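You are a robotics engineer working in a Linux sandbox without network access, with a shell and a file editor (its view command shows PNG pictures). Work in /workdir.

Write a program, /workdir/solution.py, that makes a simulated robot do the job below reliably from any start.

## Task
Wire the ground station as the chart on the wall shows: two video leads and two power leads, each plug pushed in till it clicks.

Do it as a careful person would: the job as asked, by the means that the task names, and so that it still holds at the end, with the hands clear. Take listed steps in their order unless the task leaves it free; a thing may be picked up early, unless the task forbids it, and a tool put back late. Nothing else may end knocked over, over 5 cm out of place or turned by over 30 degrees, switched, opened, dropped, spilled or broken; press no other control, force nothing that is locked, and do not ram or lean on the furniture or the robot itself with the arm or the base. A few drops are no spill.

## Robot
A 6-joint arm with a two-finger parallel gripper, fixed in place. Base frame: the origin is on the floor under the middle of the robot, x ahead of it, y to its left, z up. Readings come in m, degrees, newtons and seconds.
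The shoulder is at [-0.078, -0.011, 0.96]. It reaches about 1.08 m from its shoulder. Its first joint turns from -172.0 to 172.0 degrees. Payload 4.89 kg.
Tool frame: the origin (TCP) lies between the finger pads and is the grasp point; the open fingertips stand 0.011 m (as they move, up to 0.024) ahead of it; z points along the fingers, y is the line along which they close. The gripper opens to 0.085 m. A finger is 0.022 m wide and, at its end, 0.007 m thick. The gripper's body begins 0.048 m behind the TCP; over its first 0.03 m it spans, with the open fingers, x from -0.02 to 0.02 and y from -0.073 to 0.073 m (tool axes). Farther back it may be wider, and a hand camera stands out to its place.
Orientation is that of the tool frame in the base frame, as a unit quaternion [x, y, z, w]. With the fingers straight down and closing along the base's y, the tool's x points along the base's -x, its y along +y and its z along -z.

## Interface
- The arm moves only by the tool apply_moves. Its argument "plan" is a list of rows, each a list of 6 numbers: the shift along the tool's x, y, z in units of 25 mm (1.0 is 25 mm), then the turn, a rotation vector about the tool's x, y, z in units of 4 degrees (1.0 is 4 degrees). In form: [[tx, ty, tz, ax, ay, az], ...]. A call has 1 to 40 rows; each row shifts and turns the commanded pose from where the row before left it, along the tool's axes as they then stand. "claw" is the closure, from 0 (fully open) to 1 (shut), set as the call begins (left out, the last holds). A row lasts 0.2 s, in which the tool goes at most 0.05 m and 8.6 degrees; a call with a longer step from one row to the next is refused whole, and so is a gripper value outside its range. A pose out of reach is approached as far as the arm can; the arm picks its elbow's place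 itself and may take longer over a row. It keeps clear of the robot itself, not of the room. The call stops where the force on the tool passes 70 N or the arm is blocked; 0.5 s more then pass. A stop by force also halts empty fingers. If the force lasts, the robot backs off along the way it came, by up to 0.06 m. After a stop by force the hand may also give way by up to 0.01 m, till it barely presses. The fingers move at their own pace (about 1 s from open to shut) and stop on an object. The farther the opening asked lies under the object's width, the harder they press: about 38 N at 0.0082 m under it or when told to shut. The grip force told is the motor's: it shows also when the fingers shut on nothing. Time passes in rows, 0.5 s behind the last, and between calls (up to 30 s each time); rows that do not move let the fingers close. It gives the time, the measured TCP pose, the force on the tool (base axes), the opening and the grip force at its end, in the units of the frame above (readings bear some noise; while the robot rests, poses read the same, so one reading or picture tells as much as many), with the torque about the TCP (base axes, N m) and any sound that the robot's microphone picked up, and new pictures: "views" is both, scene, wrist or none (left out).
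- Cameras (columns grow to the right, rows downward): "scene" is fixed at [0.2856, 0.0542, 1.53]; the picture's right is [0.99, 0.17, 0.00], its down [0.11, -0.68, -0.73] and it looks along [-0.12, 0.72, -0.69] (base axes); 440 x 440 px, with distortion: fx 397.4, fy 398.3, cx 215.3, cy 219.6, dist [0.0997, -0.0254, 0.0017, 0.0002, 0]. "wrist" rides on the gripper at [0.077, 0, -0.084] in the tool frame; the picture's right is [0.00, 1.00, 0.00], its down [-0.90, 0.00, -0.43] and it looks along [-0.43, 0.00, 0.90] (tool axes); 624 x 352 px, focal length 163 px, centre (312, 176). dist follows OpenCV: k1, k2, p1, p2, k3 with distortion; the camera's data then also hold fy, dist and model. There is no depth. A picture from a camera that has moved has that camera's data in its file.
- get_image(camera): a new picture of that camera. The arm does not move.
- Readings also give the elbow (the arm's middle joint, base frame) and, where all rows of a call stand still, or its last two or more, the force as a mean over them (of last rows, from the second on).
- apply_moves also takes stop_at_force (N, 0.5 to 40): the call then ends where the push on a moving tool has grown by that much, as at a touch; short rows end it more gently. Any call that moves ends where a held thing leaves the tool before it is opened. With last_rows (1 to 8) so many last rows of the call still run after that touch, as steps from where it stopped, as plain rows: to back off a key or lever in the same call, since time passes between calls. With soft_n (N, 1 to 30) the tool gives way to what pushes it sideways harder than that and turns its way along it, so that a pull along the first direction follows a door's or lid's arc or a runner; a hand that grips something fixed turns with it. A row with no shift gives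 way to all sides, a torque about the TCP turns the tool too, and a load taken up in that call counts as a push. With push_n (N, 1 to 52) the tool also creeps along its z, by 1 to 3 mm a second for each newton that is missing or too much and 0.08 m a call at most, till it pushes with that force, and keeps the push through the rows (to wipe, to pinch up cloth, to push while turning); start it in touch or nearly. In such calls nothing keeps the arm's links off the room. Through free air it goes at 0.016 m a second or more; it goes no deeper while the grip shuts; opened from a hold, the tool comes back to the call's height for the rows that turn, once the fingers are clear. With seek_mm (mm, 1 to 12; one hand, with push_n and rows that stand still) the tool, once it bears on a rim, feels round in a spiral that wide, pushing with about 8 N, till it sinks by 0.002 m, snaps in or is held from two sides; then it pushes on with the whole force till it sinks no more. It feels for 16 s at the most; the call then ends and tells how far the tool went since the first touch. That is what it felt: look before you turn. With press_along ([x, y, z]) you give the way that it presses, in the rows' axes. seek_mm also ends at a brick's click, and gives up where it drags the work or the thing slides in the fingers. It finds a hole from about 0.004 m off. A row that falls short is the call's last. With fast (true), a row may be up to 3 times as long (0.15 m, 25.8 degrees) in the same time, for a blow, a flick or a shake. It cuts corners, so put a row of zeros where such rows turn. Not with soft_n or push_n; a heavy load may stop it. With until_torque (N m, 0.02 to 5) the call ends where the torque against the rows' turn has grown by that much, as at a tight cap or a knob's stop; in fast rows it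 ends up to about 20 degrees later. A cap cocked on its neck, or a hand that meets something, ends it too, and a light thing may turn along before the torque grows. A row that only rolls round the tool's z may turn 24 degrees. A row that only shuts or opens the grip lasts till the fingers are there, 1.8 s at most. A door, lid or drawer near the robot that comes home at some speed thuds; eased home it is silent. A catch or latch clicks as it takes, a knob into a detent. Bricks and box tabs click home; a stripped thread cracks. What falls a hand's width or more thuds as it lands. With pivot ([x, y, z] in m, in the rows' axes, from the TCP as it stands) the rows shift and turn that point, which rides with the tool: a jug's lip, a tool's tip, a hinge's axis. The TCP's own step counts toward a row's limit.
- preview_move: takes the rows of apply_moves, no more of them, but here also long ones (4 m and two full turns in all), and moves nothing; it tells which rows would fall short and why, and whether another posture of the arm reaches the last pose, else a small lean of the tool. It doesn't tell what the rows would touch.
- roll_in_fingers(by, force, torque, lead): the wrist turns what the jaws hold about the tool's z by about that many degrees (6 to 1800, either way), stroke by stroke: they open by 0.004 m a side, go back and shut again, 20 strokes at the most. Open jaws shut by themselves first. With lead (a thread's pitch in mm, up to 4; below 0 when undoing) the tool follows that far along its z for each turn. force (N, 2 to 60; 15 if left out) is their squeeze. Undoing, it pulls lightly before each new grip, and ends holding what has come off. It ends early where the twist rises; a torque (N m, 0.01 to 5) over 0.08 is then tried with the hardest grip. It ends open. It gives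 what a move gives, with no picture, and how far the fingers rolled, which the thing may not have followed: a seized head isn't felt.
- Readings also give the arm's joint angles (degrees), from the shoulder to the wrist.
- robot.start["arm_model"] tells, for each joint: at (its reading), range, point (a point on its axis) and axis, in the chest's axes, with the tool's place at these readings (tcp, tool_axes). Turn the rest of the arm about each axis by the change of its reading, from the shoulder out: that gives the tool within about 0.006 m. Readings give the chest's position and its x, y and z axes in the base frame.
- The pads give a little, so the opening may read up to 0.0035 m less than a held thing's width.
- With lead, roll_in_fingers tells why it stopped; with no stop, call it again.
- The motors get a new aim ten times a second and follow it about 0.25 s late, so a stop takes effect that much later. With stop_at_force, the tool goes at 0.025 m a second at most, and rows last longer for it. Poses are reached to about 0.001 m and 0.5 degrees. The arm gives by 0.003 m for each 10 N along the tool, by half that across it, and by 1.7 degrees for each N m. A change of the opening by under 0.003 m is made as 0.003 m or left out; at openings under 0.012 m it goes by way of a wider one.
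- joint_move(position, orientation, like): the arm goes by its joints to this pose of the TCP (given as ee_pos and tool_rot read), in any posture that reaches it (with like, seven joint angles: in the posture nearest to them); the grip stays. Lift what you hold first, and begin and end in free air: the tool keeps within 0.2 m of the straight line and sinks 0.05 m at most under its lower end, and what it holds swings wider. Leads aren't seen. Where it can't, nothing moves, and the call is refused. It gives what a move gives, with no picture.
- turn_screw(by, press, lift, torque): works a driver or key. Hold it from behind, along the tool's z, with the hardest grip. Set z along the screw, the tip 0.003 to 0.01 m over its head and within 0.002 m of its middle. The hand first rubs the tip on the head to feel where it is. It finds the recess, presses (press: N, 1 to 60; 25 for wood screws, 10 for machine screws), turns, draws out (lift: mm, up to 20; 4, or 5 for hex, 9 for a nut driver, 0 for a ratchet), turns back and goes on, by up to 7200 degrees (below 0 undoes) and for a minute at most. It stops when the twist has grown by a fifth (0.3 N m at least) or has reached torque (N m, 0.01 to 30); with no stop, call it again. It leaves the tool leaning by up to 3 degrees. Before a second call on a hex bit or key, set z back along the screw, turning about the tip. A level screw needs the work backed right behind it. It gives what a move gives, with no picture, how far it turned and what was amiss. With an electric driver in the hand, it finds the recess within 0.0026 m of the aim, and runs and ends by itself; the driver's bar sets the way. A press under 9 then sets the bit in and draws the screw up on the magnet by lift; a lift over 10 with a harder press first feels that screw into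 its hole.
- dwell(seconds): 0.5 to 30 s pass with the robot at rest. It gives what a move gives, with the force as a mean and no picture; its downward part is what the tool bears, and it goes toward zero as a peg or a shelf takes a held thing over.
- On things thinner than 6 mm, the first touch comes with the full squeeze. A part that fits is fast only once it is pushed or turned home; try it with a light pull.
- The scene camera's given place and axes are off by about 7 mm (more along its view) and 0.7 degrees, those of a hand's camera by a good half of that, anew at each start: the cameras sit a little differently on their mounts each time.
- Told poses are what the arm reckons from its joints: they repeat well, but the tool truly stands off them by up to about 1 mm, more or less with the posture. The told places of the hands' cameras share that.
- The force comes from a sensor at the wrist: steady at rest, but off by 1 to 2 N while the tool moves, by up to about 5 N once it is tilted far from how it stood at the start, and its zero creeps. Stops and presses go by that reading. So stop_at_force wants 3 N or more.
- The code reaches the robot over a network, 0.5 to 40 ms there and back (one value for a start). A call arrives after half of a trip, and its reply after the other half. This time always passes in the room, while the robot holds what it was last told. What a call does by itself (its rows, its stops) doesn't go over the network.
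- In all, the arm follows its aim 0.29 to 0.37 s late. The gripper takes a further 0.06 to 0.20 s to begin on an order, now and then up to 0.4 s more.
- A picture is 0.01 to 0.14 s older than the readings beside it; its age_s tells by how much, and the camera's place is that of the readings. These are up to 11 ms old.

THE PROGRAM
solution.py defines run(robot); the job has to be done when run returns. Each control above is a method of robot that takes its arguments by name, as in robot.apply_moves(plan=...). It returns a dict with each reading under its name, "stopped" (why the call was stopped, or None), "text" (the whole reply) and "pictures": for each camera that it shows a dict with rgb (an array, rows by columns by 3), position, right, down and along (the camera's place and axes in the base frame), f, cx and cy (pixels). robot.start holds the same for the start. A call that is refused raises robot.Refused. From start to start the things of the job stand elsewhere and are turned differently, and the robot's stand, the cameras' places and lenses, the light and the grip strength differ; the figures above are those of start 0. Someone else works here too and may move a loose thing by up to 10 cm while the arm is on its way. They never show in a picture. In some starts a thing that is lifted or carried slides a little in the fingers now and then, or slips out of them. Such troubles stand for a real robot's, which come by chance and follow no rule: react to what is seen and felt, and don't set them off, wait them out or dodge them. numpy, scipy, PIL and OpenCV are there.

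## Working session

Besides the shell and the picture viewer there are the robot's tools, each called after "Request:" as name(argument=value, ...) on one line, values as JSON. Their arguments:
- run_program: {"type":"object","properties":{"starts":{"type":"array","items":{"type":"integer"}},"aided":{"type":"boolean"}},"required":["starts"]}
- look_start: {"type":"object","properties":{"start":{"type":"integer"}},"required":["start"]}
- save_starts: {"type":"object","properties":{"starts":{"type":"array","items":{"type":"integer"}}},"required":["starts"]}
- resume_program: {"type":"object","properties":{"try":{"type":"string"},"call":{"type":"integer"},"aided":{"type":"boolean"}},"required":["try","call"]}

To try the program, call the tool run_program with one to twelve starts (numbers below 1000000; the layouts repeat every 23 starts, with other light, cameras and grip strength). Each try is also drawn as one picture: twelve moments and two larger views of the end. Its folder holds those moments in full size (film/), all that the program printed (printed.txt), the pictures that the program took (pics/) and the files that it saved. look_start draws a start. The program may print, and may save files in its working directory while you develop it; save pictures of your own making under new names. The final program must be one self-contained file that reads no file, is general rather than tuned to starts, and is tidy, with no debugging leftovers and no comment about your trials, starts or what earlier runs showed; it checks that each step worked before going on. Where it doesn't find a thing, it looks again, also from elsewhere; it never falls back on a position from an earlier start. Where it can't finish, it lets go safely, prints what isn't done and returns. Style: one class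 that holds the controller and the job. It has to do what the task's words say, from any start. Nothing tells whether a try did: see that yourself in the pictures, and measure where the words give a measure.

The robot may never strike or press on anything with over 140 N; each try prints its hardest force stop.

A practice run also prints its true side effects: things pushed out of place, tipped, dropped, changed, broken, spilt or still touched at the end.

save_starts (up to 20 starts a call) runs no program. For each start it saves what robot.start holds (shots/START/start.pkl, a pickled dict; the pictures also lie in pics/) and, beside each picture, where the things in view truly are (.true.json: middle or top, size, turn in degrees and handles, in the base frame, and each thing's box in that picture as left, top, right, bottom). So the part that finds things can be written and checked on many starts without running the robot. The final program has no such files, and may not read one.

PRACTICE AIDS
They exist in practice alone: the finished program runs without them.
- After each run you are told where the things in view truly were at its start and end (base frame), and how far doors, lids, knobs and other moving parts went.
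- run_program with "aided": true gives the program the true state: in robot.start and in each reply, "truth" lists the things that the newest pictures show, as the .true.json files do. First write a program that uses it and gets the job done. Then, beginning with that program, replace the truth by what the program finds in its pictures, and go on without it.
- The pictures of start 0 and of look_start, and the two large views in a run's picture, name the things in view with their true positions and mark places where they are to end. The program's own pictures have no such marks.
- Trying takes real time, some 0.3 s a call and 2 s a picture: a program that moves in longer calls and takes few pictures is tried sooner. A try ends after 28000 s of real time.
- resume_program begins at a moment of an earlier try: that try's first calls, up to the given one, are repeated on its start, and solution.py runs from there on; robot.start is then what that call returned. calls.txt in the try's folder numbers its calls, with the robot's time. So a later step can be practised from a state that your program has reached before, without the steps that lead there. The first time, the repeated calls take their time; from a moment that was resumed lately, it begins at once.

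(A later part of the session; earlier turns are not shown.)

Request:
run_program(starts=[178873,61001,61002,61003,61004,61005,61006,61007,61008,61009,61010,61011])

```text
start 178873: the program ran to its end; ended at 471 s after 224 calls; force stops 0; side effects: none; picture: runs/038_start178873/film.png
truly, at the start (base frame, m): yellow video lead middle [0.247, 0.397, 0.743]; yellow video plug middle [0.301, 0.502, 0.746], turned -38.0 degrees; yellow video plug middle [0.337, 0.474, 0.746], turned -38.0 degrees; white video lead middle [0.079, 0.643, 0.743]; white video plug middle [0.149, 0.738, 0.746], turned -47.0 degrees; white video plug middle [0.18, 0.704, 0.746], turned -47.0 degrees; red power lead middle [0.189, 0.591, 0.743]; red power plug middle [0.246, 0.693, 0.746], turned -40.0 degrees; red power plug middle [0.281, 0.663, 0.746], turned -40.0 degrees; green power lead middle [-0.044, 0.711, 0.743]; green power plug middle [0.052, 0.776, 0.746], turned -67.0 degrees; green power plug middle [0.07, 0.733, 0.746], turned -67.0 degrees
truly, at the end (base frame, m): yellow video lead middle [0.082, 0.76, 0.763]; yellow video plug middle [0.117, 0.882, 0.786], turned -45.0 degrees; yellow video plug middle [0.206, 0.794, 0.786], turned -45.0 degrees; white video lead middle [0.244, 0.612, 0.762]; white video plug middle [0.243, 0.757, 0.786], turned -45.0 degrees; white video plug middle [0.389, 0.61, 0.786], turned -45.0 degrees; red power lead middle [0.159, 0.71, 0.773]; red power plug middle [0.293, 0.704, 0.786], turned -45.0 degrees; red power plug middle [0.153, 0.844, 0.786], turned -45.0 degrees; green power lead middle [0.301, 0.543, 0.763]; green power plug middle [0.329, 0.667, 0.786], turned -45.0 degrees; green power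 plug middle [0.425, 0.572, 0.786], turned -45.0 degrees
All eight plugs are in.

start 61001: the program ran to its end; ended at 474 s after 224 calls; force stops 0; side effects: none; picture: runs/038_start61001/film.png
truly, at the start (base frame, m): yellow video lead middle [0.33, 0.492, 0.744]; yellow video plug middle [0.435, 0.552, 0.746], turned -72.0 degrees; yellow video plug middle [0.447, 0.506, 0.746], turned -71.0 degrees; white video lead middle [0.236, 0.638, 0.743]; white video plug middle [0.279, 0.748, 0.746], turned -32.0 degrees; white video plug middle [0.318, 0.724, 0.746], turned -32.0 degrees; red power lead middle [0.367, 0.553, 0.743]; red power plug middle [0.389, 0.668, 0.746], turned -25.0 degrees; red power plug middle [0.431, 0.65, 0.746], turned -22.0 degrees; green power lead middle [0.067, 0.771, 0.743]; green power plug middle [0.145, 0.857, 0.746], turned -54.0 degrees; green power plug middle [0.172, 0.819, 0.746], turned -54.0 degrees; address label middle [0.613, 0.161, 0.815], turned -45.0 degrees; label feeder middle [0.64, 0.187, 0.777], turned -45.0 degrees; wheel box middle [0.53, 0.084, 0.755], turned -40.0 degrees; gyro box middle [0.431, 0.056, 0.753], turned 52.0 degrees
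truly, at the end (base frame, m): yellow video lead middle [0.188, 0.796, 0.764]; yellow video plug middle [0.223, 0.918, 0.786], turned -45.0 degrees; yellow video plug middle [0.312, 0.829, 0.786], turned -45.0 degrees; white video lead middle [0.35, 0.647, 0.762]; white video plug middle [0.349, 0.793, 0.786], turned -45.0 degrees; white video plug middle [0.496, 0.646, 0.786], turned -45.0 degrees; red power lead middle [0.265, 0.746, 0.773]; red power plug middle [0.399, 0.739, 0.786], turned -45.0 degrees; red power plug middle [0.259, 0.879, 0.786], turned -45.0 degrees; green power lead middle [0.407, 0.579, 0.763]; green power plug middle [0.435, 0.703, 0.786], turned -45.0 degrees; green power plug middle [0.531, 0.607, 0.786], turned -45.0 degrees
All eight plugs are in.

start 61002: the program ran to its end; ended at 489 s after 224 calls; force stops 0; side effects: none; picture: runs/038_start61002/film.png
truly, at the start (base frame, m): yellow video lead middle [0.352, 0.437, 0.743]; yellow video plug middle [0.426, 0.531, 0.746], turned -46.0 degrees; yellow video plug middle [0.454, 0.496, 0.746], turned -55.0 degrees; white video lead middle [0.138, 0.631, 0.743]; white video plug middle [0.237, 0.697, 0.746], turned -67.0 degrees; white video plug middle [0.254, 0.655, 0.746], turned -67.0 degrees; red power lead middle [0.302, 0.503, 0.743]; red power plug middle [0.33, 0.617, 0.746], turned -24.0 degrees; red power plug middle [0.372, 0.596, 0.746], turned -27.0 degrees; green power lead middle [0.045, 0.725, 0.743]; green power plug middle [0.13, 0.806, 0.746], turned -58.0 degrees; green power plug middle [0.154, 0.767, 0.746], turned -58.0 degrees; address label middle [0.578, 0.125, 0.815], turned -45.0 degrees; label feeder middle [0.605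, 0.152, 0.777], turned -45.0 degrees; wheel box middle [0.494, 0.049, 0.755], turned -40.0 degrees
truly, at the end (base frame, m): yellow video lead middle [0.152, 0.761, 0.763]; yellow video plug middle [0.188, 0.882, 0.786], turned -45.0 degrees; yellow video plug middle [0.276, 0.794, 0.786], turned -45.0 degrees; white video lead middle [0.315, 0.612, 0.762]; white video plug middle [0.313, 0.757, 0.786], turned -45.0 degrees; white video plug middle [0.46, 0.61, 0.786], turned -45.0 degrees; red power lead middle [0.23, 0.711, 0.773]; red power plug middle [0.363, 0.704, 0.786], turned -45.0 degrees; red power plug middle [0.223, 0.844, 0.786], turned -45.0 degrees; green power lead middle [0.371, 0.543, 0.763]; green power plug middle [0.4, 0.667, 0.786], turned -45.0 degrees; green power plug middle [0.495, 0.572, 0.786], turned -45.0 degrees
All eight plugs are in.

start 61003: the program ran to its end; ended at 469 s after 224 calls; force stops 0; side effects: none; picture: runs/038_start61003/film.png
truly, at the start (base frame, m): yellow video lead middle [0.355, 0.404, 0.743]; yellow video plug middle [0.374, 0.521, 0.746], turned -20.0 degrees; yellow video plug middle [0.417, 0.506, 0.746], turned -20.0 degrees; white video lead middle [0.2, 0.593, 0.743]; white video plug middle [0.247, 0.701, 0.746], turned -35.0 degrees; white video plug middle [0.285, 0.675, 0.746], turned -35.0 degrees; red power lead middle [0.308, 0.54, 0.743]; red power plug middle [0.364, 0.642, 0.746], turned -40.0 degrees; red power plug middle [0.399, 0.613, 0.746], turned -40.0 degrees; green power lead middle [0.079, 0.754, 0.743]; green power plug middle [0.112, 0.865, 0.746], turned -28.0 degrees; green power plug middle [0.153, 0.844, 0.746], turned -28.0 degrees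; address label middle [0.578, 0.125, 0.815], turned -45.0 degrees; label feeder middle [0.605, 0.152, 0.777], turned -45.0 degrees; wheel box middle [0.494, 0.049, 0.755], turned -40.0 degrees
truly, at the end (base frame, m): yellow video lead middle [0.153, 0.76, 0.764]; yellow video plug middle [0.188, 0.882, 0.786], turned -45.0 degrees; yellow video plug middle [0.276, 0.794, 0.786], turned -45.0 degrees; white video lead middle [0.315, 0.612, 0.762]; white video plug middle [0.313, 0.757, 0.786], turned -45.0 degrees; white video plug middle [0.46, 0.61, 0.786], turned -45.0 degrees; red power lead middle [0.23, 0.711, 0.773]; red power plug middle [0.363, 0.704, 0.786], turned -45.0 degrees; red power plug middle [0.223, 0.844, 0.786], turned -45.0 degrees; green power lead middle [0.371, 0.543, 0.763]; green power plug middle [0.4, 0.667, 0.786], turned -45.0 degrees; green power plug middle [0.496, 0.572, 0.786], turned -45.0 degrees
All eight plugs are in.

start 61004: the program ran to its end; ended at 477 s after 227 calls; force stops 0; side effects: none; picture: runs/038_start61004/film.png
truly, at the start (base frame, m): yellow video lead middle [0.23, 0.346, 0.744]; yellow video plug middle [0.312, 0.432, 0.746], turned -53.0 degrees; yellow video plug middle [0.339, 0.394, 0.746], turned -57.0 degrees; white video lead middle [0.056, 0.623, 0.743]; white video plug middle [0.15, 0.695, 0.746], turned -64.0 degrees; white video plug middle [0.17, 0.654, 0.746], turned -64.0 degrees; red power lead middle [0.199, 0.413, 0.743]; red power plug middle [0.197, 0.53, 0.746], turned -11.0 degrees; red power plug middle [0.242, 0.521, 0.746], turned -11.0 degrees; green power lead middle [-0.018, 0.662, 0.743]; green power plug middle [0.041, 0.762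, 0.746], turned -42.0 degrees; green power plug middle [0.076, 0.731, 0.746], turned -42.0 degrees
truly, at the end (base frame, m): yellow video lead middle [0.082, 0.691, 0.762]; yellow video plug middle [0.117, 0.812, 0.786], turned -45.0 degrees; yellow video plug middle [0.206, 0.723, 0.786], turned -45.0 degrees; white video lead middle [0.244, 0.542, 0.762]; white video plug middle [0.243, 0.687, 0.786], turned -45.0 degrees; white video plug middle [0.39, 0.54, 0.786], turned -45.0 degrees; red power lead middle [0.16, 0.64, 0.772]; red power plug middle [0.293, 0.633, 0.786], turned -45.0 degrees; red power plug middle [0.153, 0.773, 0.786], turned -45.0 degrees; green power lead middle [0.301, 0.473, 0.763]; green power plug middle [0.329, 0.597, 0.786], turned -45.0 degrees; green power plug middle [0.425, 0.501, 0.786], turned -45.0 degrees
All eight plugs are in.

start 61005: the program ran to its end; ended at 497 s after 239 calls; force stops 0; side effects: none; picture: runs/038_start61005/film.png
truly, at the start (base frame, m): yellow video lead middle [0.366, 0.309, 0.743]; yellow video plug middle [0.423, 0.414, 0.746], turned -39.0 degrees; yellow video plug middle [0.458, 0.385, 0.746], turned -39.0 degrees; white video lead middle [0.147, 0.504, 0.744]; white video plug middle [0.228, 0.601, 0.746], turned -46.0 degrees; white video plug middle [0.24, 0.558, 0.746], turned -44.0 degrees; red power lead middle [0.218, 0.466, 0.743]; red power plug middle [0.316, 0.528, 0.746], turned -65.0 degrees; red power plug middle [0.334, 0.486, 0.746], turned -70.0 degrees; green power lead middle [0.104, 0.582, 0.743]; green power plug middle [0.123, 0.696, 0.746], turned -21.0 degrees; green power plug middle [0.166, 0.68, 0.746], turned -21.0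 degrees; address label middle [0.578, -0.016, 0.815], turned -45.0 degrees; label feeder middle [0.605, 0.011, 0.777], turned -45.0 degrees; wheel box middle [0.494, -0.093, 0.755], turned -40.0 degrees
truly, at the end (base frame, m): yellow video lead middle [0.153, 0.619, 0.763]; yellow video plug middle [0.188, 0.741, 0.786], turned -45.0 degrees; yellow video plug middle [0.276, 0.653, 0.786], turned -45.0 degrees; white video lead middle [0.315, 0.471, 0.762]; white video plug middle [0.313, 0.616, 0.786], turned -45.0 degrees; white video plug middle [0.46, 0.469, 0.786], turned -45.0 degrees; red power lead middle [0.23, 0.57, 0.772]; red power plug middle [0.363, 0.563, 0.786], turned -45.0 degrees; red power plug middle [0.223, 0.703, 0.786], turned -45.0 degrees; green power lead middle [0.371, 0.402, 0.763]; green power plug middle [0.4, 0.526, 0.786], turned -45.0 degrees; green power plug middle [0.495, 0.43, 0.786], turned -45.0 degrees
All eight plugs are in.

start 61006: the program ran to its end; ended at 496 s after 224 calls; force stops 0; side effects: none; picture: runs/038_start61006/film.png
truly, at the start (base frame, m): yellow video lead middle [0.248, 0.504, 0.743]; yellow video plug middle [0.289, 0.616, 0.746], turned -31.0 degrees; yellow video plug middle [0.328, 0.593, 0.746], turned -31.0 degrees; white video lead middle [0.114, 0.724, 0.743]; white video plug middle [0.189, 0.816, 0.746], turned -50.0 degrees; white video plug middle [0.219, 0.78, 0.746], turned -50.0 degrees; red power lead middle [0.124, 0.63, 0.743]; red power plug middle [0.222, 0.693, 0.746], turned -69.0 degrees; red power plug middle [0.239, 0.65, 0.746], turned -69.0 degrees; green power lead middle [0.005, 0.853, 0.743]; green power plug middle [0.109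, 0.906, 0.746], turned -74.0 degrees; green power plug middle [0.121, 0.862, 0.746], turned -74.0 degrees
truly, at the end (base frame, m): yellow video lead middle [0.082, 0.831, 0.764]; yellow video plug middle [0.117, 0.953, 0.786], turned -45.0 degrees; yellow video plug middle [0.206, 0.865, 0.786], turned -45.0 degrees; white video lead middle [0.244, 0.683, 0.762]; white video plug middle [0.243, 0.828, 0.786], turned -45.0 degrees; white video plug middle [0.39, 0.681, 0.786], turned -45.0 degrees; red power lead middle [0.159, 0.781, 0.772]; red power plug middle [0.292, 0.775, 0.786], turned -45.0 degrees; red power plug middle [0.152, 0.915, 0.785], turned -45.0 degrees; green power lead middle [0.3, 0.614, 0.763]; green power plug middle [0.329, 0.738, 0.786], turned -45.0 degrees; green power plug middle [0.425, 0.643, 0.786], turned -45.0 degrees
All eight plugs are in.

start 61007: the program ran to its end; ended at 497 s after 224 calls; force stops 0; side effects: none; picture: runs/038_start61007/film.png
truly, at the start (base frame, m): yellow video lead middle [0.396, 0.484, 0.743]; yellow video plug middle [0.467, 0.579, 0.746], turned -48.0 degrees; yellow video plug middle [0.498, 0.545, 0.746], turned -48.0 degrees; white video lead middle [0.237, 0.609, 0.743]; white video plug middle [0.264, 0.725, 0.746], turned -24.0 degrees; white video plug middle [0.306, 0.706, 0.746], turned -24.0 degrees; red power lead middle [0.33, 0.565, 0.743]; red power plug middle [0.349, 0.68, 0.746], turned -21.0 degrees; red power plug middle [0.392, 0.664, 0.746], turned -21.0 degrees; green power lead middle [0.126, 0.774, 0.743]; green power plug middle [0.177, 0.878, 0.746], turned -37.0 degrees; green power plug middle [0.213, 0.85, 0.746], turned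 -37.0 degrees
truly, at the end (base frame, m): yellow video lead middle [0.223, 0.76, 0.764]; yellow video plug middle [0.259, 0.882, 0.786], turned -45.0 degrees; yellow video plug middle [0.347, 0.794, 0.786], turned -45.0 degrees; white video lead middle [0.385, 0.612, 0.762]; white video plug middle [0.384, 0.757, 0.786], turned -45.0 degrees; white video plug middle [0.531, 0.61, 0.786], turned -45.0 degrees; red power lead middle [0.301, 0.71, 0.773]; red power plug middle [0.434, 0.704, 0.786], turned -45.0 degrees; red power plug middle [0.294, 0.844, 0.786], turned -45.0 degrees; green power lead middle [0.442, 0.543, 0.763]; green power plug middle [0.471, 0.667, 0.786], turned -45.0 degrees; green power plug middle [0.566, 0.572, 0.786], turned -45.0 degrees
All eight plugs are in.

start 61008: the program ran to its end; ended at 470 s after 224 calls; force stops 0; side effects: none; picture: runs/038_start61008/film.png
truly, at the start (base frame, m): yellow video lead middle [0.39, 0.439, 0.744]; yellow video plug middle [0.47, 0.528, 0.746], turned -51.0 degrees; yellow video plug middle [0.497, 0.491, 0.746], turned -54.0 degrees; white video lead middle [0.327, 0.624, 0.744]; white video plug middle [0.412, 0.706, 0.746], turned -53.0 degrees; white video plug middle [0.437, 0.669, 0.746], turned -58.0 degrees; red power lead middle [0.386, 0.505, 0.743]; red power plug middle [0.436, 0.612, 0.746], turned -38.0 degrees; red power plug middle [0.472, 0.582, 0.746], turned -37.0 degrees; green power lead middle [0.286, 0.682, 0.744]; green power plug middle [0.302, 0.798, 0.746], turned -19.0 degrees; green power plug middle [0.345, 0.782, 0.746], turned -21.0 degrees
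truly, at the end (base frame, m): yellow video lead middle [0.294, 0.76, 0.764]; yellow video plug middle [0.329, 0.882, 0.786], turned -45.0 degrees; yellow video plug middle [0.418, 0.794, 0.786], turned -45.0 degrees; white video lead middle [0.456, 0.612, 0.762]; white video plug middle [0.455, 0.757, 0.786], turned -45.0 degrees; white video plug middle [0.602, 0.61, 0.786], turned -45.0 degrees; red power lead middle [0.371, 0.712, 0.773]; red power plug middle [0.505, 0.704, 0.786], turned -45.0 degrees; red power plug middle [0.365, 0.844, 0.786], turned -45.0 degrees; green power lead middle [0.513, 0.543, 0.763]; green power plug middle [0.541, 0.667, 0.786], turned -45.0 degrees; green power plug middle [0.637, 0.572, 0.786], turned -45.0 degrees
truly, parts that move: brown carton left top flap turns from 90 (shut) to 0 (open) degrees: 0 at the start, 0 to 0 on the way, 0 at the end
All eight plugs are in.

start 61009: the program ran to its end; ended at 481 s after 224 calls; force stops 0; side effects: none; picture: runs/038_start61009/film.png
truly, at the start (base frame, m): yellow video lead middle [0.412, 0.453, 0.743]; yellow video plug middle [0.473, 0.555, 0.746], turned -42.0 degrees; yellow video plug middle [0.507, 0.524, 0.746], turned -42.0 degrees; white video lead middle [0.258, 0.588, 0.744]; white video plug middle [0.261, 0.7, 0.746], turned -17.0 degrees; white video plug middle [0.31, 0.701, 0.746], turned -20.0 degrees; red power lead middle [0.293, 0.558, 0.744]; red power plug middle [0.378, 0.639, 0.746], turned -56.0 degrees; red power plug middle [0.402, 0.599, 0.746], turned -58.0 degrees; green power lead middle [0.126, 0.673, 0.743]; green power plug middle [0.192, 0.768, 0.746], turned -46.0 degrees; green power plug middle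 [0.224, 0.735, 0.746], turned -46.0 degrees
truly, at the end (base frame, m): yellow video lead middle [0.223, 0.761, 0.764]; yellow video plug middle [0.259, 0.882, 0.786], turned -45.0 degrees; yellow video plug middle [0.347, 0.794, 0.786], turned -45.0 degrees; white video lead middle [0.385, 0.612, 0.762]; white video plug middle [0.384, 0.757, 0.786], turned -45.0 degrees; white video plug middle [0.531, 0.61, 0.786], turned -45.0 degrees; red power lead middle [0.3, 0.71, 0.772]; red power plug middle [0.434, 0.704, 0.786], turned -45.0 degrees; red power plug middle [0.294, 0.844, 0.785], turned -45.0 degrees; green power lead middle [0.442, 0.543, 0.763]; green power plug middle [0.471, 0.667, 0.786], turned -45.0 degrees; green power plug middle [0.566, 0.572, 0.786], turned -45.0 degrees
truly, parts that move: brown carton left top flap turns from 90 (shut) to 0 (open) degrees: 0 at the start, 0 to 0 on the way, 0 at the end
All eight plugs are in.

start 61010: the program ran to its end; ended at 472 s after 224 calls; force stops 0; side effects: none; picture: runs/038_start61010/film.png
truly, at the start (base frame, m): yellow video lead middle [0.302, 0.391, 0.743]; yellow video plug middle [0.368, 0.49, 0.746], turned -45.0 degrees; yellow video plug middle [0.4, 0.458, 0.746], turned -45.0 degrees; white video lead middle [0.088, 0.573, 0.743]; white video plug middle [0.158, 0.666, 0.746], turned -44.0 degrees; white video plug middle [0.19, 0.636, 0.746], turned -52.0 degrees; red power lead middle [0.114, 0.536, 0.745]; red power plug middle [0.236, 0.569, 0.746], turned -79.0 degrees; red power plug middle [0.219, 0.52, 0.746], turned -80.0 degrees; green power lead middle [0.033, 0.61, 0.744]; green power plug middle [0.086, 0.725, 0.746],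 turned -29.0 degrees; green power plug middle [0.11, 0.68, 0.746], turned -27.0 degrees
truly, at the end (base frame, m): yellow video lead middle [0.082, 0.69, 0.763]; yellow video plug middle [0.117, 0.812, 0.786], turned -45.0 degrees; yellow video plug middle [0.206, 0.723, 0.786], turned -45.0 degrees; white video lead middle [0.244, 0.542, 0.762]; white video plug middle [0.243, 0.687, 0.786], turned -45.0 degrees; white video plug middle [0.39, 0.54, 0.786], turned -45.0 degrees; red power lead middle [0.16, 0.64, 0.772]; red power plug middle [0.292, 0.633, 0.786], turned -45.0 degrees; red power plug middle [0.153, 0.773, 0.786], turned -45.0 degrees; green power lead middle [0.301, 0.472, 0.763]; green power plug middle [0.329, 0.597, 0.786], turned -45.0 degrees; green power plug middle [0.425, 0.501, 0.786], turned -45.0 degrees
All eight plugs are in.

start 61011: the program ran to its end; ended at 486 s after 224 calls; force stops 0; side effects: none; picture: runs/038_start61011/film.png
truly, at the start (base frame, m): yellow video lead middle [0.175, 0.48, 0.743]; yellow video plug middle [0.278, 0.539, 0.746], turned -64.0 degrees; yellow video plug middle [0.293, 0.497, 0.746], turned -73.0 degrees; white video lead middle [0.058, 0.674, 0.743]; white video plug middle [0.154, 0.743, 0.746], turned -61.0 degrees; white video plug middle [0.174, 0.701, 0.746], turned -65.0 degrees; red power lead middle [0.161, 0.538, 0.744]; red power plug middle [0.231, 0.631, 0.746], turned -49.0 degrees; red power plug middle [0.261, 0.597, 0.746], turned -52.0 degrees; green power lead middle [0.01, 0.701, 0.744]; green power plug middle [0.056, 0.806, 0.746], turned -31.0 degrees; green power plug middle [0.094, 0.783, 0.746], turned -37.0 degrees
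truly, at the end (base frame, m): yellow video lead middle [0.082, 0.76, 0.763]; yellow video plug middle [0.117, 0.882, 0.786], turned -45.0 degrees; yellow video plug middle [0.206, 0.794, 0.786], turned -45.0 degrees; white video lead middle [0.244, 0.612, 0.762]; white video plug middle [0.243, 0.757, 0.786], turned -45.0 degrees; white video plug middle [0.39, 0.61, 0.786], turned -45.0 degrees; red power lead middle [0.159, 0.711, 0.773]; red power plug middle [0.292, 0.704, 0.786], turned -45.0 degrees; red power plug middle [0.153, 0.844, 0.786], turned -45.0 degrees; green power lead middle [0.3, 0.544, 0.763]; green power plug middle [0.329, 0.667, 0.786], turned -45.0 degrees; green power plug middle [0.425, 0.572, 0.786], turned -45.0 degrees
truly, parts that move: brown carton left top flap turns from 90 (shut) to 0 (open) degrees: 0 at the start, 0 to 0 on the way, 0 at the end
All eight plugs are in.
```

```bash
cd /workdir && python3 - <<'E'
import glob,os,numpy as np
def dt(d):
    t=[float(l.split()[1]) for l in open(d+'/calls.txt')]; return np.round(np.diff([0]+t),1)
ref=dt('runs/038_start61003')
for d in ('runs/038_start61005','runs/038_start61004'):
    n=[int(os.path.basename(f)[:3]) for f in sorted(glob.glob(d+'/pics/*wrist.png'))]
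    print(d,np.diff(n).tolist())
n=[int(os.path.basename(f)[:3]) for f in sorted(glob.glob('runs/038_start61003/pics/*wrist.png'))]; print(np.diff(n).tolist())
print(dt('runs/038_start61005')[:30].tolist()); print(ref[:30].tolist())
print(dt('runs/038_start61005')[100:190].tolist())
E
```

```text
runs/038_start61005 [2, 1, 1, 1, 2, 1, 1, 2, 1, 3, 27, 1, 3, 27, 1, 3, 25, 1, 3, 23, 2, 2, 31, 2, 14, 3, 14, 2, 14, 3, 14, 2, 15, 2, 15, 2, 14, 1]
runs/038_start61004 [2, 1, 1, 2, 1, 1, 2, 1, 2, 2, 27, 1, 3, 27, 1, 3, 25, 1, 3, 23, 2, 2, 18, 2, 14, 3, 14, 2, 15, 2, 14, 2, 15, 2, 15, 2, 14, 1]
[2, 1, 2, 1, 1, 2, 1, 2, 1, 3, 27, 1, 3, 27, 1, 3, 25, 1, 3, 23, 1, 3, 14, 3, 14, 2, 15, 2, 14, 2, 15, 2, 15, 2, 15, 2, 14, 1]
[0.0, 1.7, 1.0, 1.1, 1.2, 1.3, 2.9, 2.4, 4.2, 2.7, 1.7, 1.3, 1.9, 1.9, 1.7, 1.2, 2.5, 2.8, 3.7, 5.8, 2.9, 5.7, 1.8, 2.5, 1.8, 1.5, 1.6, 1.9, 1.2, 0.9]
[0.0, 3.3, 2.1, 2.2, 2.3, 2.3, 2.7, 2.4, 4.0, 2.7, 1.7, 1.2, 1.9, 1.6, 1.6, 1.2, 2.5, 2.6, 3.6, 4.8, 2.8, 5.6, 1.9, 2.4, 1.8, 1.4, 2.0, 1.8, 1.2, 0.9]
[1.7, 1.3, 1.8, 1.3, 1.8, 1.9, 1.9, 1.2, 1.7, 1.4, 1.1, 2.1, 1.3, 0.8, 0.9, 1.0, 2.0, 1.3, 0.8, 0.8, 1.1, 2.2, 1.3, 0.8, 0.9, 1.1, 2.0, 1.9, 2.1, 1.2, 0.9, 2.0, 1.7, 1.2, 2.0, 1.6, 1.7, 1.2, 2.5, 1.4, 1.1, 2.3, 1.8, 2.3, 1.2, 0.9, 2.1, 1.7, 1.3, 1.9, 1.9, 1.6, 1.3, 4.5, 1.5, 1.0, 2.3, 1.9, 1.8, 1.3, 0.8, 1.9, 2.4, 1.2, 1.9, 1.9, 1.9, 1.5, 4.3, 1.4, 1.1, 2.2, 1.9, 1.9, 1.2, 0.9, 2.0, 1.9, 1.2, 2.0, 1.5, 1.8, 1.3, 11.1, 1.5, 1.0, 2.3, 1.6, 2.5, 1.3]
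```

```bash
cd /workdir && cmp solution.py dev/final_038.py && echo same && wc solution.py && ls runs | tail -15 && ls runs/038_start61005 runs/038_start61005/pics | head -80 && cat runs/038_start61005/printed.txt
```

```text
same
  765  4666 39841 solution.py
032_start920008
032_start989015
037_start348477
038_start178873
038_start61001
038_start61002
038_start61003
038_start61004
038_start61005
038_start61006
038_start61007
038_start61008
038_start61009
038_start61010
038_start61011
runs/038_start61005:
calls.txt
film
film.png
pics
printed.txt
solution.py

runs/038_start61005/pics:
000_scene.json
000_scene.png
000_wrist.json
000_wrist.png
001_scene.json
001_scene.png
002_wrist.json
002_wrist.png
003_wrist.json
003_wrist.png
004_wrist.json
004_wrist.png
005_wrist.json
005_wrist.png
007_wrist.json
007_wrist.png
008_wrist.json
008_wrist.png
009_wrist.json
009_wrist.png
011_wrist.json
011_wrist.png
012_wrist.json
012_wrist.png
015_wrist.json
015_wrist.png
042_wrist.json
042_wrist.png
043_wrist.json
043_wrist.png
046_wrist.json
046_wrist.png
073_wrist.json
073_wrist.png
074_wrist.json
074_wrist.png
077_wrist.json
077_wrist.png
102_wrist.json
102_wrist.png
103_wrist.json
103_wrist.png
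106_wrist.json
106_wrist.png
129_wrist.json
129_wrist.png
131_wrist.json
131_wrist.png
133_wrist.json
133_wrist.png
164_wrist.json
164_wrist.png
166_wrist.json
166_wrist.png
180_wrist.json
180_wrist.png
183_wrist.json
183_wrist.png
197_wrist.json
197_wrist.png
199_wrist.json
199_wrist.png
213_wrist.json
213_wrist.png
216_wrist.json
216_wrist.png
230_wrist.json
230_wrist.png
232_wrist.json
232_wrist.png
247_wrist.json
All eight plugs are in.
```

```bash
cd /workdir && sed -n 1,420p solution.py
```

```text
"""Wires the ground station as its wall chart shows.

All places are in the station's frame: the origin lies on the table under the leftmost
socket, x runs along the sockets, y into the wall and z up. A heading is a turn about z
from that y, in degrees. A plug's pose is (x, y, z, heading, pitch), taken at its middle.
"""
import contextlib
import itertools

import cv2
import numpy as np
from scipy.optimize import least_squares
from scipy.spatial.transform import Rotation

X, Y, Z = np.eye(3)


class Wiring:
    """Finds the station, reads its chart, sorts the leads on the table and plugs them in."""

    # The station: the sockets' mouths, the radius of their rings, and the two boxes it is known by.
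    SOCKETS = np.array([[x, 0, 0.047] for x in (0, 0.052, 0.125, 0.177, 0.25, 0.302, 0.385, 0.437)])
    RING = 0.0092
    RECEIVER = ((-0.026, 0.078), (0, 0.072), (0.014, 0.082))
    BATTERY = ((0.224, 0.328), (0, 0.072), (0.014, 0.09))
    # The leads: their colours against grey, their pins' lengths, and the height of a lying plug.
    TINTS = {"yellow": (1.44, 1.14, 0.18), "red": (1.15, 0.36, 0.29), "green": (0.39, 0.89, 0.49)}
    PINS = {"yellow": 0.014, "white": 0.014, "red": 0.01, "green": 0.01}
    LYING = 0.0065
    # The hand: its lean toward a held plug's pin, and two closures that leave room round a plug.
    TILT = 12
    AJAR, SPREAD = 0.7, 0.42

    class Trouble(Exception):
        """A step did not work."""

    def __init__(self, robot):
        self.robot = robot
        self.reading = robot.start
        self.origin, self.axes = np.zeros(3), np.eye(3)
        self.mount = np.zeros(6)  # shift and turn of the hand camera from its told place
        self.held = None          # the held plug's middle in the tool's axes
        self.taken_from = None    # the pose in which that plug lay
        self.wiring = {}          # each lead's two sockets
        self.near = {}            # each lead's last known x
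        self.plugged = set()      # the sockets whose plug has clicked
        self.tugged = False       # whether a plug may have been pulled out again

    # ---- moving

    @staticmethod
    def way(heading):
        return np.array([-np.sin(np.radians(heading)), np.cos(np.radians(heading)), 0])

    @staticmethod
    def attitude(heading, tilt):
        """Tool axes with the fingers leaning toward a heading and the camera behind them."""
        upright = np.column_stack([-Y, -X, -Z])
        return Rotation.from_euler("xz", [tilt, heading], degrees=True).as_matrix() @ upright

    def set_station(self, pose):
        self.origin = np.array(pose[:3])
        self.axes = Rotation.from_rotvec(Z * pose[3]).as_matrix()

    @property
    def place(self):
        return (np.array(self.reading["ee_pos"]) - self.origin) @ self.axes

    @property
    def turn(self):
        return self.axes.T @ Rotation.from_quat(self.reading["tool_rot"]).as_matrix()

    def heard(self, sound):
        return sound in str(self.reading.get("heard"))

    def move(self, place, turn=None, step=0.04, rest=0, smooth=False, **options):
        """Goes straight to a pose. Returns whether it got there."""
        start = self.turn
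        shift = np.asarray(place) - self.place
        spin = np.zeros(3) if turn is None else Rotation.from_matrix(start.T @ turn).as_rotvec()
        count = max(1, np.linalg.norm(shift) / step, np.degrees(np.linalg.norm(spin)) / (4 if smooth else 8))
        shares = np.linspace(0, 1, min(int(np.ceil(count)), 40 - rest) + 1)
        if smooth:
            shares -= np.sin(2 * np.pi * shares) / (2 * np.pi)
        plan = []
        for done, share in zip(shares, np.diff(shares)):
            axes = start @ Rotation.from_rotvec(spin * done).as_matrix()
            plan.append((np.r_[shift @ axes / 0.025, np.degrees(spin) / 4] * share).tolist())
        self.reading = self.robot.apply_moves(plan=plan + [[0] * 6] * rest, **options)
        self.tugged |= self.heard("pop")
        return not self.reading["stopped"] and np.linalg.norm(place - self.place) < 0.015

    def look(self, place, heading, tilt, **options):
        self.move(place, self.attitude(heading, tilt), rest=1, views="wrist", **options)
        return self.reading["pictures"]["wrist"]

    # ---- cameras

    def camera(self, picture):
        """Place and axes of a picture's camera, the hand camera's true mount allowed for."""
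        axes = np.column_stack([picture[key] for key in ("right", "down", "along")])
        axes = Rotation.from_matrix(axes).as_matrix()
        place = picture["position"] + axes @ self.mount[:3]
        axes = axes @ Rotation.from_rotvec(self.mount[3:]).as_matrix()
        return (place - self.origin) @ self.axes, self.axes.T @ axes

    @staticmethod
    def lens(picture):
        matrix = np.array([[picture["f"], 0, picture["cx"] - 0.5],
                           [0, picture.get("fy", picture["f"]), picture["cy"] - 0.5], [0, 0, 1]])
        return matrix, np.array(picture.get("dist", np.zeros(5)), float)

    def project(self, picture, points):
        place, axes = self.camera(picture)
        matrix, (k1, k2, p1, p2, k3) = self.lens(picture)
        local = (points - place) @ axes
        depth = np.maximum(local[..., 2], 1e-3)
        x, y = local[..., 0] / depth, local[..., 1] / depth
        r = x * x + y * y
        gain = 1 + r * (k1 + r * (k2 + r * k3))
        bent = np.stack([x * gain + 2 * p1 * x * y + p2 * (r + 2 * x * x),
                         y * gain + 2 * p2 * x * y + p1 * (r + 2 * y * y)], -1)
        return bent * np.diag(matrix)[:2] + matrix[:2, 2]

    def rays(self, picture, pixels):
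        flat = cv2.undistortPoints(np.array(pixels, float).reshape(-1, 1, 2), *self.lens(picture))[:, 0]
        return np.column_stack([flat, np.ones(len(flat))]) @ self.camera(picture)[1].T

    def sample(self, picture, points, image=None):
        """The picture's values at a grid of points; zero outside it."""
        image = picture["rgb"] if image is None else image
        pixels = np.clip(self.project(picture, points), -9, 9999).astype(np.float32)
        return cv2.remap(image.astype(np.float32), pixels, None, cv2.INTER_LINEAR)

    @staticmethod
    def grid(corner, across, down, columns, rows):
        return corner + np.arange(columns)[:, None] * across + np.arange(rows)[:, None, None] * down

    @staticmethod
    def ramp(value, low, high):
        return np.clip((value - low) / (high - low), 0, 1)

    @staticmethod
    def peaks(scores, spacing, least, count):
        """Column and row of the highest local maxima."""
        top = (scores >= cv2.dilate(scores, np.ones((spacing, spacing)))) & (scores > least)
        return np.argwhere(top)[np.argsort(-scores[top])[:count], ::-1]

    # ---- finding the station

    @staticmethod
    def balanced(rgb):
        """Log colours against the picture's bright greys, which takes out the light's own cast."""
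        tones = np.log(cv2.GaussianBlur(rgb.astype(np.float32), (0, 0), 0.7) + 6)
        pixels = tones[::3, ::3][rgb[::3, ::3].max(-1) < 250]
        bright = pixels[pixels.sum(1) >= np.median(pixels.sum(1))]
        by_warmth = np.argsort(bright[:, 0] - bright[:, 2])
        return tones - bright[by_warmth[len(bright) // 10:len(bright) // 3]].mean(0)

    def device_patches(self, rgb, least):
        """Masks of the largest patches in the receiver's blue and in the battery's orange."""
        r, g, b = self.balanced(rgb).transpose(2, 0, 1)
        found = []
        for mask in ((b - r > 0.5) & (b - g > 0.2), (r - g > 0.6) & (g - b > 0.35) & (r > -0.7)):
            mask = cv2.morphologyEx(mask.astype(np.uint8), cv2.MORPH_CLOSE, np.ones((7, 7)))
            _, labels, stats, _ = cv2.connectedComponentsWithStats(mask)
            found.append([labels == k for k in np.argsort(-stats[1:, 4])[:3] + 1 if stats[k, 4] > least])
        return found

    def pose_from_pair(self, picture, pixels, left, span):
        """The station's pose, given the pixels of its point `left` and of one `span` to the right."""
        rays = self.rays(picture, pixels)
        if rays[:, 2].max() > -0.1:
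            return None
        rays = rays / -rays[:, 2:]
        ends = self.camera(picture)[0] + rays * span / np.linalg.norm(rays[1] - rays[0])
        ends = ends @ self.axes.T + self.origin
        yaw = np.arctan2(*(ends[1] - ends[0])[1::-1])
        return np.r_[ends[0] - Rotation.from_rotvec(Z * yaw).apply(left), yaw]

    def rough_poses(self, picture):
        """Poses that suit a blue and an orange box. The lowest is first: the chart looks alike."""
        found = []
        for masks in itertools.product(*self.device_patches(picture["rgb"], 80)):
            middles = [np.argwhere(mask).mean(0)[::-1] for mask in masks]
            pose = self.pose_from_pair(picture, middles, [0.026, 0.025, 0.065], 0.25)
            if pose is None:
                continue
            self.set_station(pose)
            overlap = 0
            for mask, box in zip(masks, (self.RECEIVER, self.BATTERY)):
                corners = self.project(picture, np.array(list(itertools.product(*box))))
                outline = cv2.convexHull(np.clip(corners, -999, 999).astype(np.int32))
                drawn = cv2.fillConvexPoly(np.zeros(mask.shape, np.uint8), outline, 1) > 0
                overlap += (drawn & mask).sum() / (drawn | mask).sum() / 2
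            if overlap > 0.25 and self.origin @ self.axes[:, 1] > 0:
                found.append(pose)
        return sorted(found, key=lambda pose: pose[2])

    def ring_scores(self, picture, corner, pitch, columns, rows):
        """How much each point of a grid on the station's face looks like a socket's ring."""
        half = round(0.013 / pitch)
        points = self.grid(corner - half * pitch * (X + Z), X * pitch, Z * pitch,
                           columns + 2 * half, rows + 2 * half)
        radius = np.hypot(*np.mgrid[-half:half + 1, -half:half + 1]) * pitch
        ring = ((radius < self.RING) & (radius > 0.003)).astype(np.float32)
        blur = 0.005 * np.linalg.norm(self.camera(picture)[0] - points.mean((0, 1))) / pitch
        green = self.sample(picture, points)[..., 1]
        scores = cv2.matchTemplate(green, cv2.GaussianBlur(ring, (0, 0), blur), cv2.TM_CCOEFF_NORMED)
        return scores, points[half:-half, half:-half]

    def match_rings(self, picture):
        """Sets the station's pose by its row of rings. Returns whether the row was there."""
        scores, points = self.ring_scores(picture, np.array([-0.12, 0, -0.05]), 0.0015, 450, 130)
        spots = self.peaks(scores, 9, 0.5, 16)
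        pixels = self.project(picture, points[spots[:, 1], spots[:, 0]])
        best, best_score = None, 5.5
        for (a, b), (i, j) in itertools.product(itertools.permutations(range(len(spots)), 2),
                                                ((0, 7), (1, 6), (0, 5), (2, 7))):
            span = self.SOCKETS[j, 0] - self.SOCKETS[i, 0]
            if abs((spots[b, 0] - spots[a, 0]) * 0.0015 / span - 1) > 0.3:
                continue
            pose = self.pose_from_pair(picture, pixels[[a, b]], self.SOCKETS[i], span)
            if pose is None:
                continue
            sockets = Rotation.from_rotvec(Z * pose[3]).apply(self.SOCKETS) + pose[:3]
            expected = self.project(picture, (sockets - self.origin) @ self.axes)
            misses = np.linalg.norm(expected[:, None] - pixels, axis=2).min(1)
            score = np.exp(-(misses / 2.5) ** 2).sum()
            if score > best_score:
                best, best_score = pose, score
        if best is not None:
            self.set_station(best)
        return best is not None

    def ring_pixel(self, picture, socket, reach):
        """The pixel of the middle of a socket's ring, or None if it is not plainly seen."""
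        count = round(2 * reach / 0.0005)
        scores, points = self.ring_scores(picture, socket - reach * (X + Z), 0.0005, count, count)
        if scores.max() < 0.75:
            return None
        middle = points[np.unravel_index(scores.argmax(), scores.shape)]
        angles = np.linspace(0, 2 * np.pi, 48, endpoint=False)
        basis = np.column_stack([np.cos(angles), np.sin(angles), np.cos(2 * angles), np.sin(2 * angles),
                                 np.ones(48)])
        spokes = (basis[:, :2] @ [X, Z])[:, None] * np.arange(0.006, 0.0135, 0.0001)[:, None]
        for _ in range(3):
            green = self.sample(picture, middle + spokes)[..., 1]
            inside, outside = green[:, :8].mean(1, keepdims=True), green[:, -8:].mean(1, keepdims=True)
            if (inside - outside).min() < 5:
                return None
            rim = self.ramp(green, outside, inside).sum(1) * 0.0001
            fit = np.linalg.lstsq(basis, rim, rcond=None)[0]
            middle = middle + fit[:2] @ [X, Z]
        return self.project(picture, middle) if np.std(rim - basis @ fit) < 0.0002 else None

    def adjust(self, pictures, reach):
        """Fits the station's pose and the hand camera's mount to the rings. Returns how many fit."""
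        seen = [(picture, socket, self.ring_pixel(picture, socket, reach))
                for picture in pictures for socket in self.SOCKETS]
        seen = [entry for entry in seen if entry[2] is not None]

        def misfit(values):
            self.set_station(values[:4])
            self.mount = values[4:]
            errors = [self.project(picture, socket) - pixel for picture, socket, pixel in seen]
            return np.concatenate(errors + [self.mount * [30, 30, 30, 20, 20, 20]])

        first = np.r_[self.origin, np.arctan2(self.axes[1, 0], self.axes[0, 0]), self.mount]
        fit = least_squares(misfit, first, loss="soft_l1", f_scale=0.3, x_scale=0.01)
        return int((np.linalg.norm(misfit(fit.x)[:-6].reshape(-1, 2), axis=1) < 0.6).sum())

    def approach_station(self):
        """Brings the hand camera before the station. Returns a picture that shows its rings."""
        for swing in (0.4, -0.8, 0.4, 0):
            picture = self.robot.get_image(camera="scene")["pictures"]["scene"]
            for place in ([0.22, -0.27, 0.28], [0.22, -0.14, 0.21], [0.22, -0.12, 0.17]):
                poses = self.rough_poses(picture)
                if not poses:
                    break
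                self.set_station(poses[0])
                picture = self.look(place, 0, 30, claw=1)
                if self.match_rings(picture):
                    return picture
            self.set_station(np.zeros(4))
            aside = Rotation.from_rotvec(Z * swing).as_matrix()
            self.move(aside @ self.place * [0.9, 0.9, 1] + 0.03 * Z, aside @ self.turn)
        raise self.Trouble("the station was not found")

    def find_station(self):
        """Measures the sockets from several sides."""
        pictures = [self.approach_station()]
        views = [([0.22, -0.11, 0.14], 0, 35), ([0.05, -0.07, 0.1], -35, 30), ([0.11, -0.04, 0.08], 0, 20),
                 ([0.22, -0.08, 0.09], 0, 55), ([0.39, -0.07, 0.1], 35, 30), ([0.33, -0.04, 0.08], 0, 20),
                 ([0.25, -0.04, 0.14], 0, 0), ([0.17, -0.09, 0.11], 20, 40), ([0.3, -0.09, 0.11], -20, 35)]
        for view in views:
            pictures.append(self.look(*view))
            self.adjust(pictures, 0.016 if len(pictures) < 4 else 0.007)
            if len(pictures) >= 7 and self.adjust(pictures, 0.003) >= 24:
                return
        raise self.Trouble("the sockets could not be measured")

    # ---- reading the chart

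    def chart_lines(self, picture):
        """How much of each colour leaves each socket on the chart; nothing if it is not in view."""
        rgb = self.sample(picture, self.grid(np.array([-0.15, 0.14, 0.55]), X * 0.001, -Z * 0.001, 750, 400))
        blue, orange = self.device_patches(rgb, 3000)
        if not blue or not orange:
            return {}
        left, right = (np.median(np.nonzero(masks[0])[1]) for masks in (blue, orange))
        panel = (right - left) / 2
        foot = np.flatnonzero(blue[0].sum(1) > 0.4 * panel).max(initial=0)
        strip = rgb[foot + 8:foot + 24]
        if not 80 < panel < 150 or len(strip) < 16:
            return {}
        maps = self.tints(strip, np.median(strip[:, int(left):int(right)], (0, 1)))
        columns = [left + panel * (socket // 2 + 0.46 * (socket % 2 - 0.5)) for socket in range(8)]
        windows = np.abs(np.arange(750)[:, None] - columns) < 10.5
        return {colour: maps[colour].mean(0) @ windows for colour in self.TINTS}

    def read_chart(self):
        """Finds the two sockets of each lead. White, hard to tell from paper, has those left over."""
        for place in ([0.22, -0.06, 0.39], [0.17, -0.1, 0.42], [0.27, -0.03, 0.36]):
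            wiring = {}
            for colour, amounts in self.chart_lines(self.look(place, 0, 70)).items():
                third, *ends = np.argsort(amounts)[-3:].tolist()
                if amounts[ends[0]] > 2 * amounts[third] + 0.4:
                    wiring[colour] = sorted(ends)
            wiring["white"] = sorted(set(range(8)).difference(*wiring.values()))
            if len(wiring["white"]) == 2:
                self.wiring = wiring
                return
        raise self.Trouble("the chart could not be read")

    # ---- seeing the leads

    def tints(self, rgb, ground):
        """How far each pixel has each lead's colour, judged against a grey ground."""
        ratio = (rgb + 2) / (ground + 2)
        clipped = self.ramp(rgb, 240, 250)
        ratio += clipped * (ratio.max(-1, keepdims=True) - ratio)
        chroma = ratio - ratio.mean(-1, keepdims=True)
        size = np.linalg.norm(chroma, axis=-1) + 1e-6
        lighter = np.maximum(self.ramp(ratio, 1.03, 1.3), clipped).min(-1)
        maps = {"white": lighter * self.ramp(size, 0.34, 0.24)}
        for colour, tint in self.TINTS.items():
            tint = np.array(tint) - np.mean(tint)
            share = chroma @ tint / np.linalg.norm(tint)
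            maps[colour] = np.clip(share / np.linalg.norm(tint), 0, 1.2) * self.ramp(share / size, 0.88, 0.95)
        return maps

    def table_maps(self, picture, points):
        """The leads' colours on a grid over the table, and where that grid shows the table."""
        rgb = self.sample(picture, points)
        pitch = np.linalg.norm(points[0, 1] - points[0, 0])
        ground = cv2.medianBlur(rgb.astype(np.uint8), int(0.025 / pitch) * 2 + 1).astype(np.float32)
        lit = ground.min(-1) > 35
        ratio = ground / np.median(ground[lit], 0) if lit.any() else ground
        table = (ratio.min(-1) > 0.4) & (np.ptp(ratio, axis=-1) < 0.25 * ratio.max(-1)) & (rgb.max(-1) > 22)
        return {colour: tint * table for colour, tint in self.tints(rgb, ground).items()}, table

    def outline(self, eye, points, plug, blur):
        """A soft silhouette of a plug, seen from an eye against a grid of points."""
        axes = Rotation.from_euler("xz", [plug[4], plug[3]], degrees=True).as_matrix()
        rays = (points - eye) @ axes
        start = (eye - plug[:3]) @ axes
        heights = np.linspace(-0.0045, 0.0045, 5).reshape(-1, 1, 1)
        reach = (heights - start[2]) / rays[..., 2]
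        x, y = start[0] + reach * rays[..., 0], start[1] + reach * rays[..., 1]
        side, end = np.abs(x) - 0.0045, np.abs(y) - 0.012
        body = np.hypot(side.clip(0), end.clip(0)) + np.minimum(np.maximum(side, end), 0) - 0.002
        radius = np.interp(y, [-0.0245, -0.0235, -0.014], [0.002, 0.0028, 0.0045])
        tail = np.maximum(np.hypot(x, heights) - radius, y)
        return 0.5 - 0.5 * np.tanh(np.minimum(body, tail).min(0) / blur)

    def fit_plug(self, picture, colour, guess, headings, contrast=0.4):
        """Fits a lying plug near a guess. Returns its pose and how well it matches, 0 to 1."""
        points = self.grid(guess[:3] - [0.055, 0.055, 0], X * 0.001, Y * 0.001, 111, 111)
        maps, table = self.table_maps(picture, points)
        inner = np.s_[17:-17, 17:-17]
        points, seen = points[inner], maps.pop(colour)[inner]
        weight = table[inner] * np.clip(1 - 2 * sum(maps.values())[inner], 0, 1)
        weight = weight * self.ramp(np.linalg.norm(points - guess[:3], axis=-1), 0.038, 0.032)
        eye = self.camera(picture)[0]
        blur = 0.007 * np.linalg.norm(eye - guess[:3])

        def misfit(values):
            model = self.outline(eye, points, np.r_[values[:2], guess[2], values[2], guess[4]], blur)
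            gain = (model * seen * weight).sum() / ((model * model * weight).sum() + 1e-6)
            return ((gain * model - seen) * weight).ravel()

        first = min(([*guess[:2], heading] for heading in [guess[3], *headings]),
                    key=lambda values: np.square(misfit(values)).sum())
        fit = least_squares(misfit, first, x_scale=[0.001, 0.001, 3], ftol=1e-3, xtol=None, max_nfev=15)
        plug = np.r_[fit.x[:2], guess[2], (fit.x[2] + 180) % 360 - 180, guess[4]]
        near = self.outline(eye, points, plug, 0.006) * weight
        model = self.outline(eye, points, plug, blur)
        spread = np.cov(model.ravel(), seen.ravel(), aweights=np.sqrt(near).ravel() + 1e-9)
        strength = self.ramp(spread[0, 1] / (spread[0, 0] + 1e-9), 0.4 * contrast, contrast)
        return plug, strength * spread[0, 1] / np.sqrt(spread[0, 0] * spread[1, 1] + 1e-12)

    def table_grid(self, colour):
        """Points over the part of the table where a lead can be told from its ground."""
        columns = 460 if colour == "white" else 495
        return self.grid(np.array([-0.26, -0.36, self.LYING]), X * 0.002, Y * 0.002, columns, 172)

    @staticmethod
    def is_new(plug, plugs):
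        return all(np.linalg.norm(plug[:2] - other[:2]) > 0.011 for other in plugs)

    def loose_plugs(self, picture, colour):
        """The plugs of one colour that lie on the table, the best match first."""
        points = self.table_grid(colour)
        blobs = cv2.GaussianBlur(self.table_maps(picture, points)[0][colour], (0, 0), 2.5)
        contrast = 0.75 if colour == "white" else 0.4
        found = []
        for column, row in self.peaks(blobs, 9, 0.5 * blobs.max() + 0.02, 6):
            guess = np.r_[points[row, column], 0, 0]
            plug = self.fit_plug(picture, colour, guess, range(20, 360, 20))[0]
```

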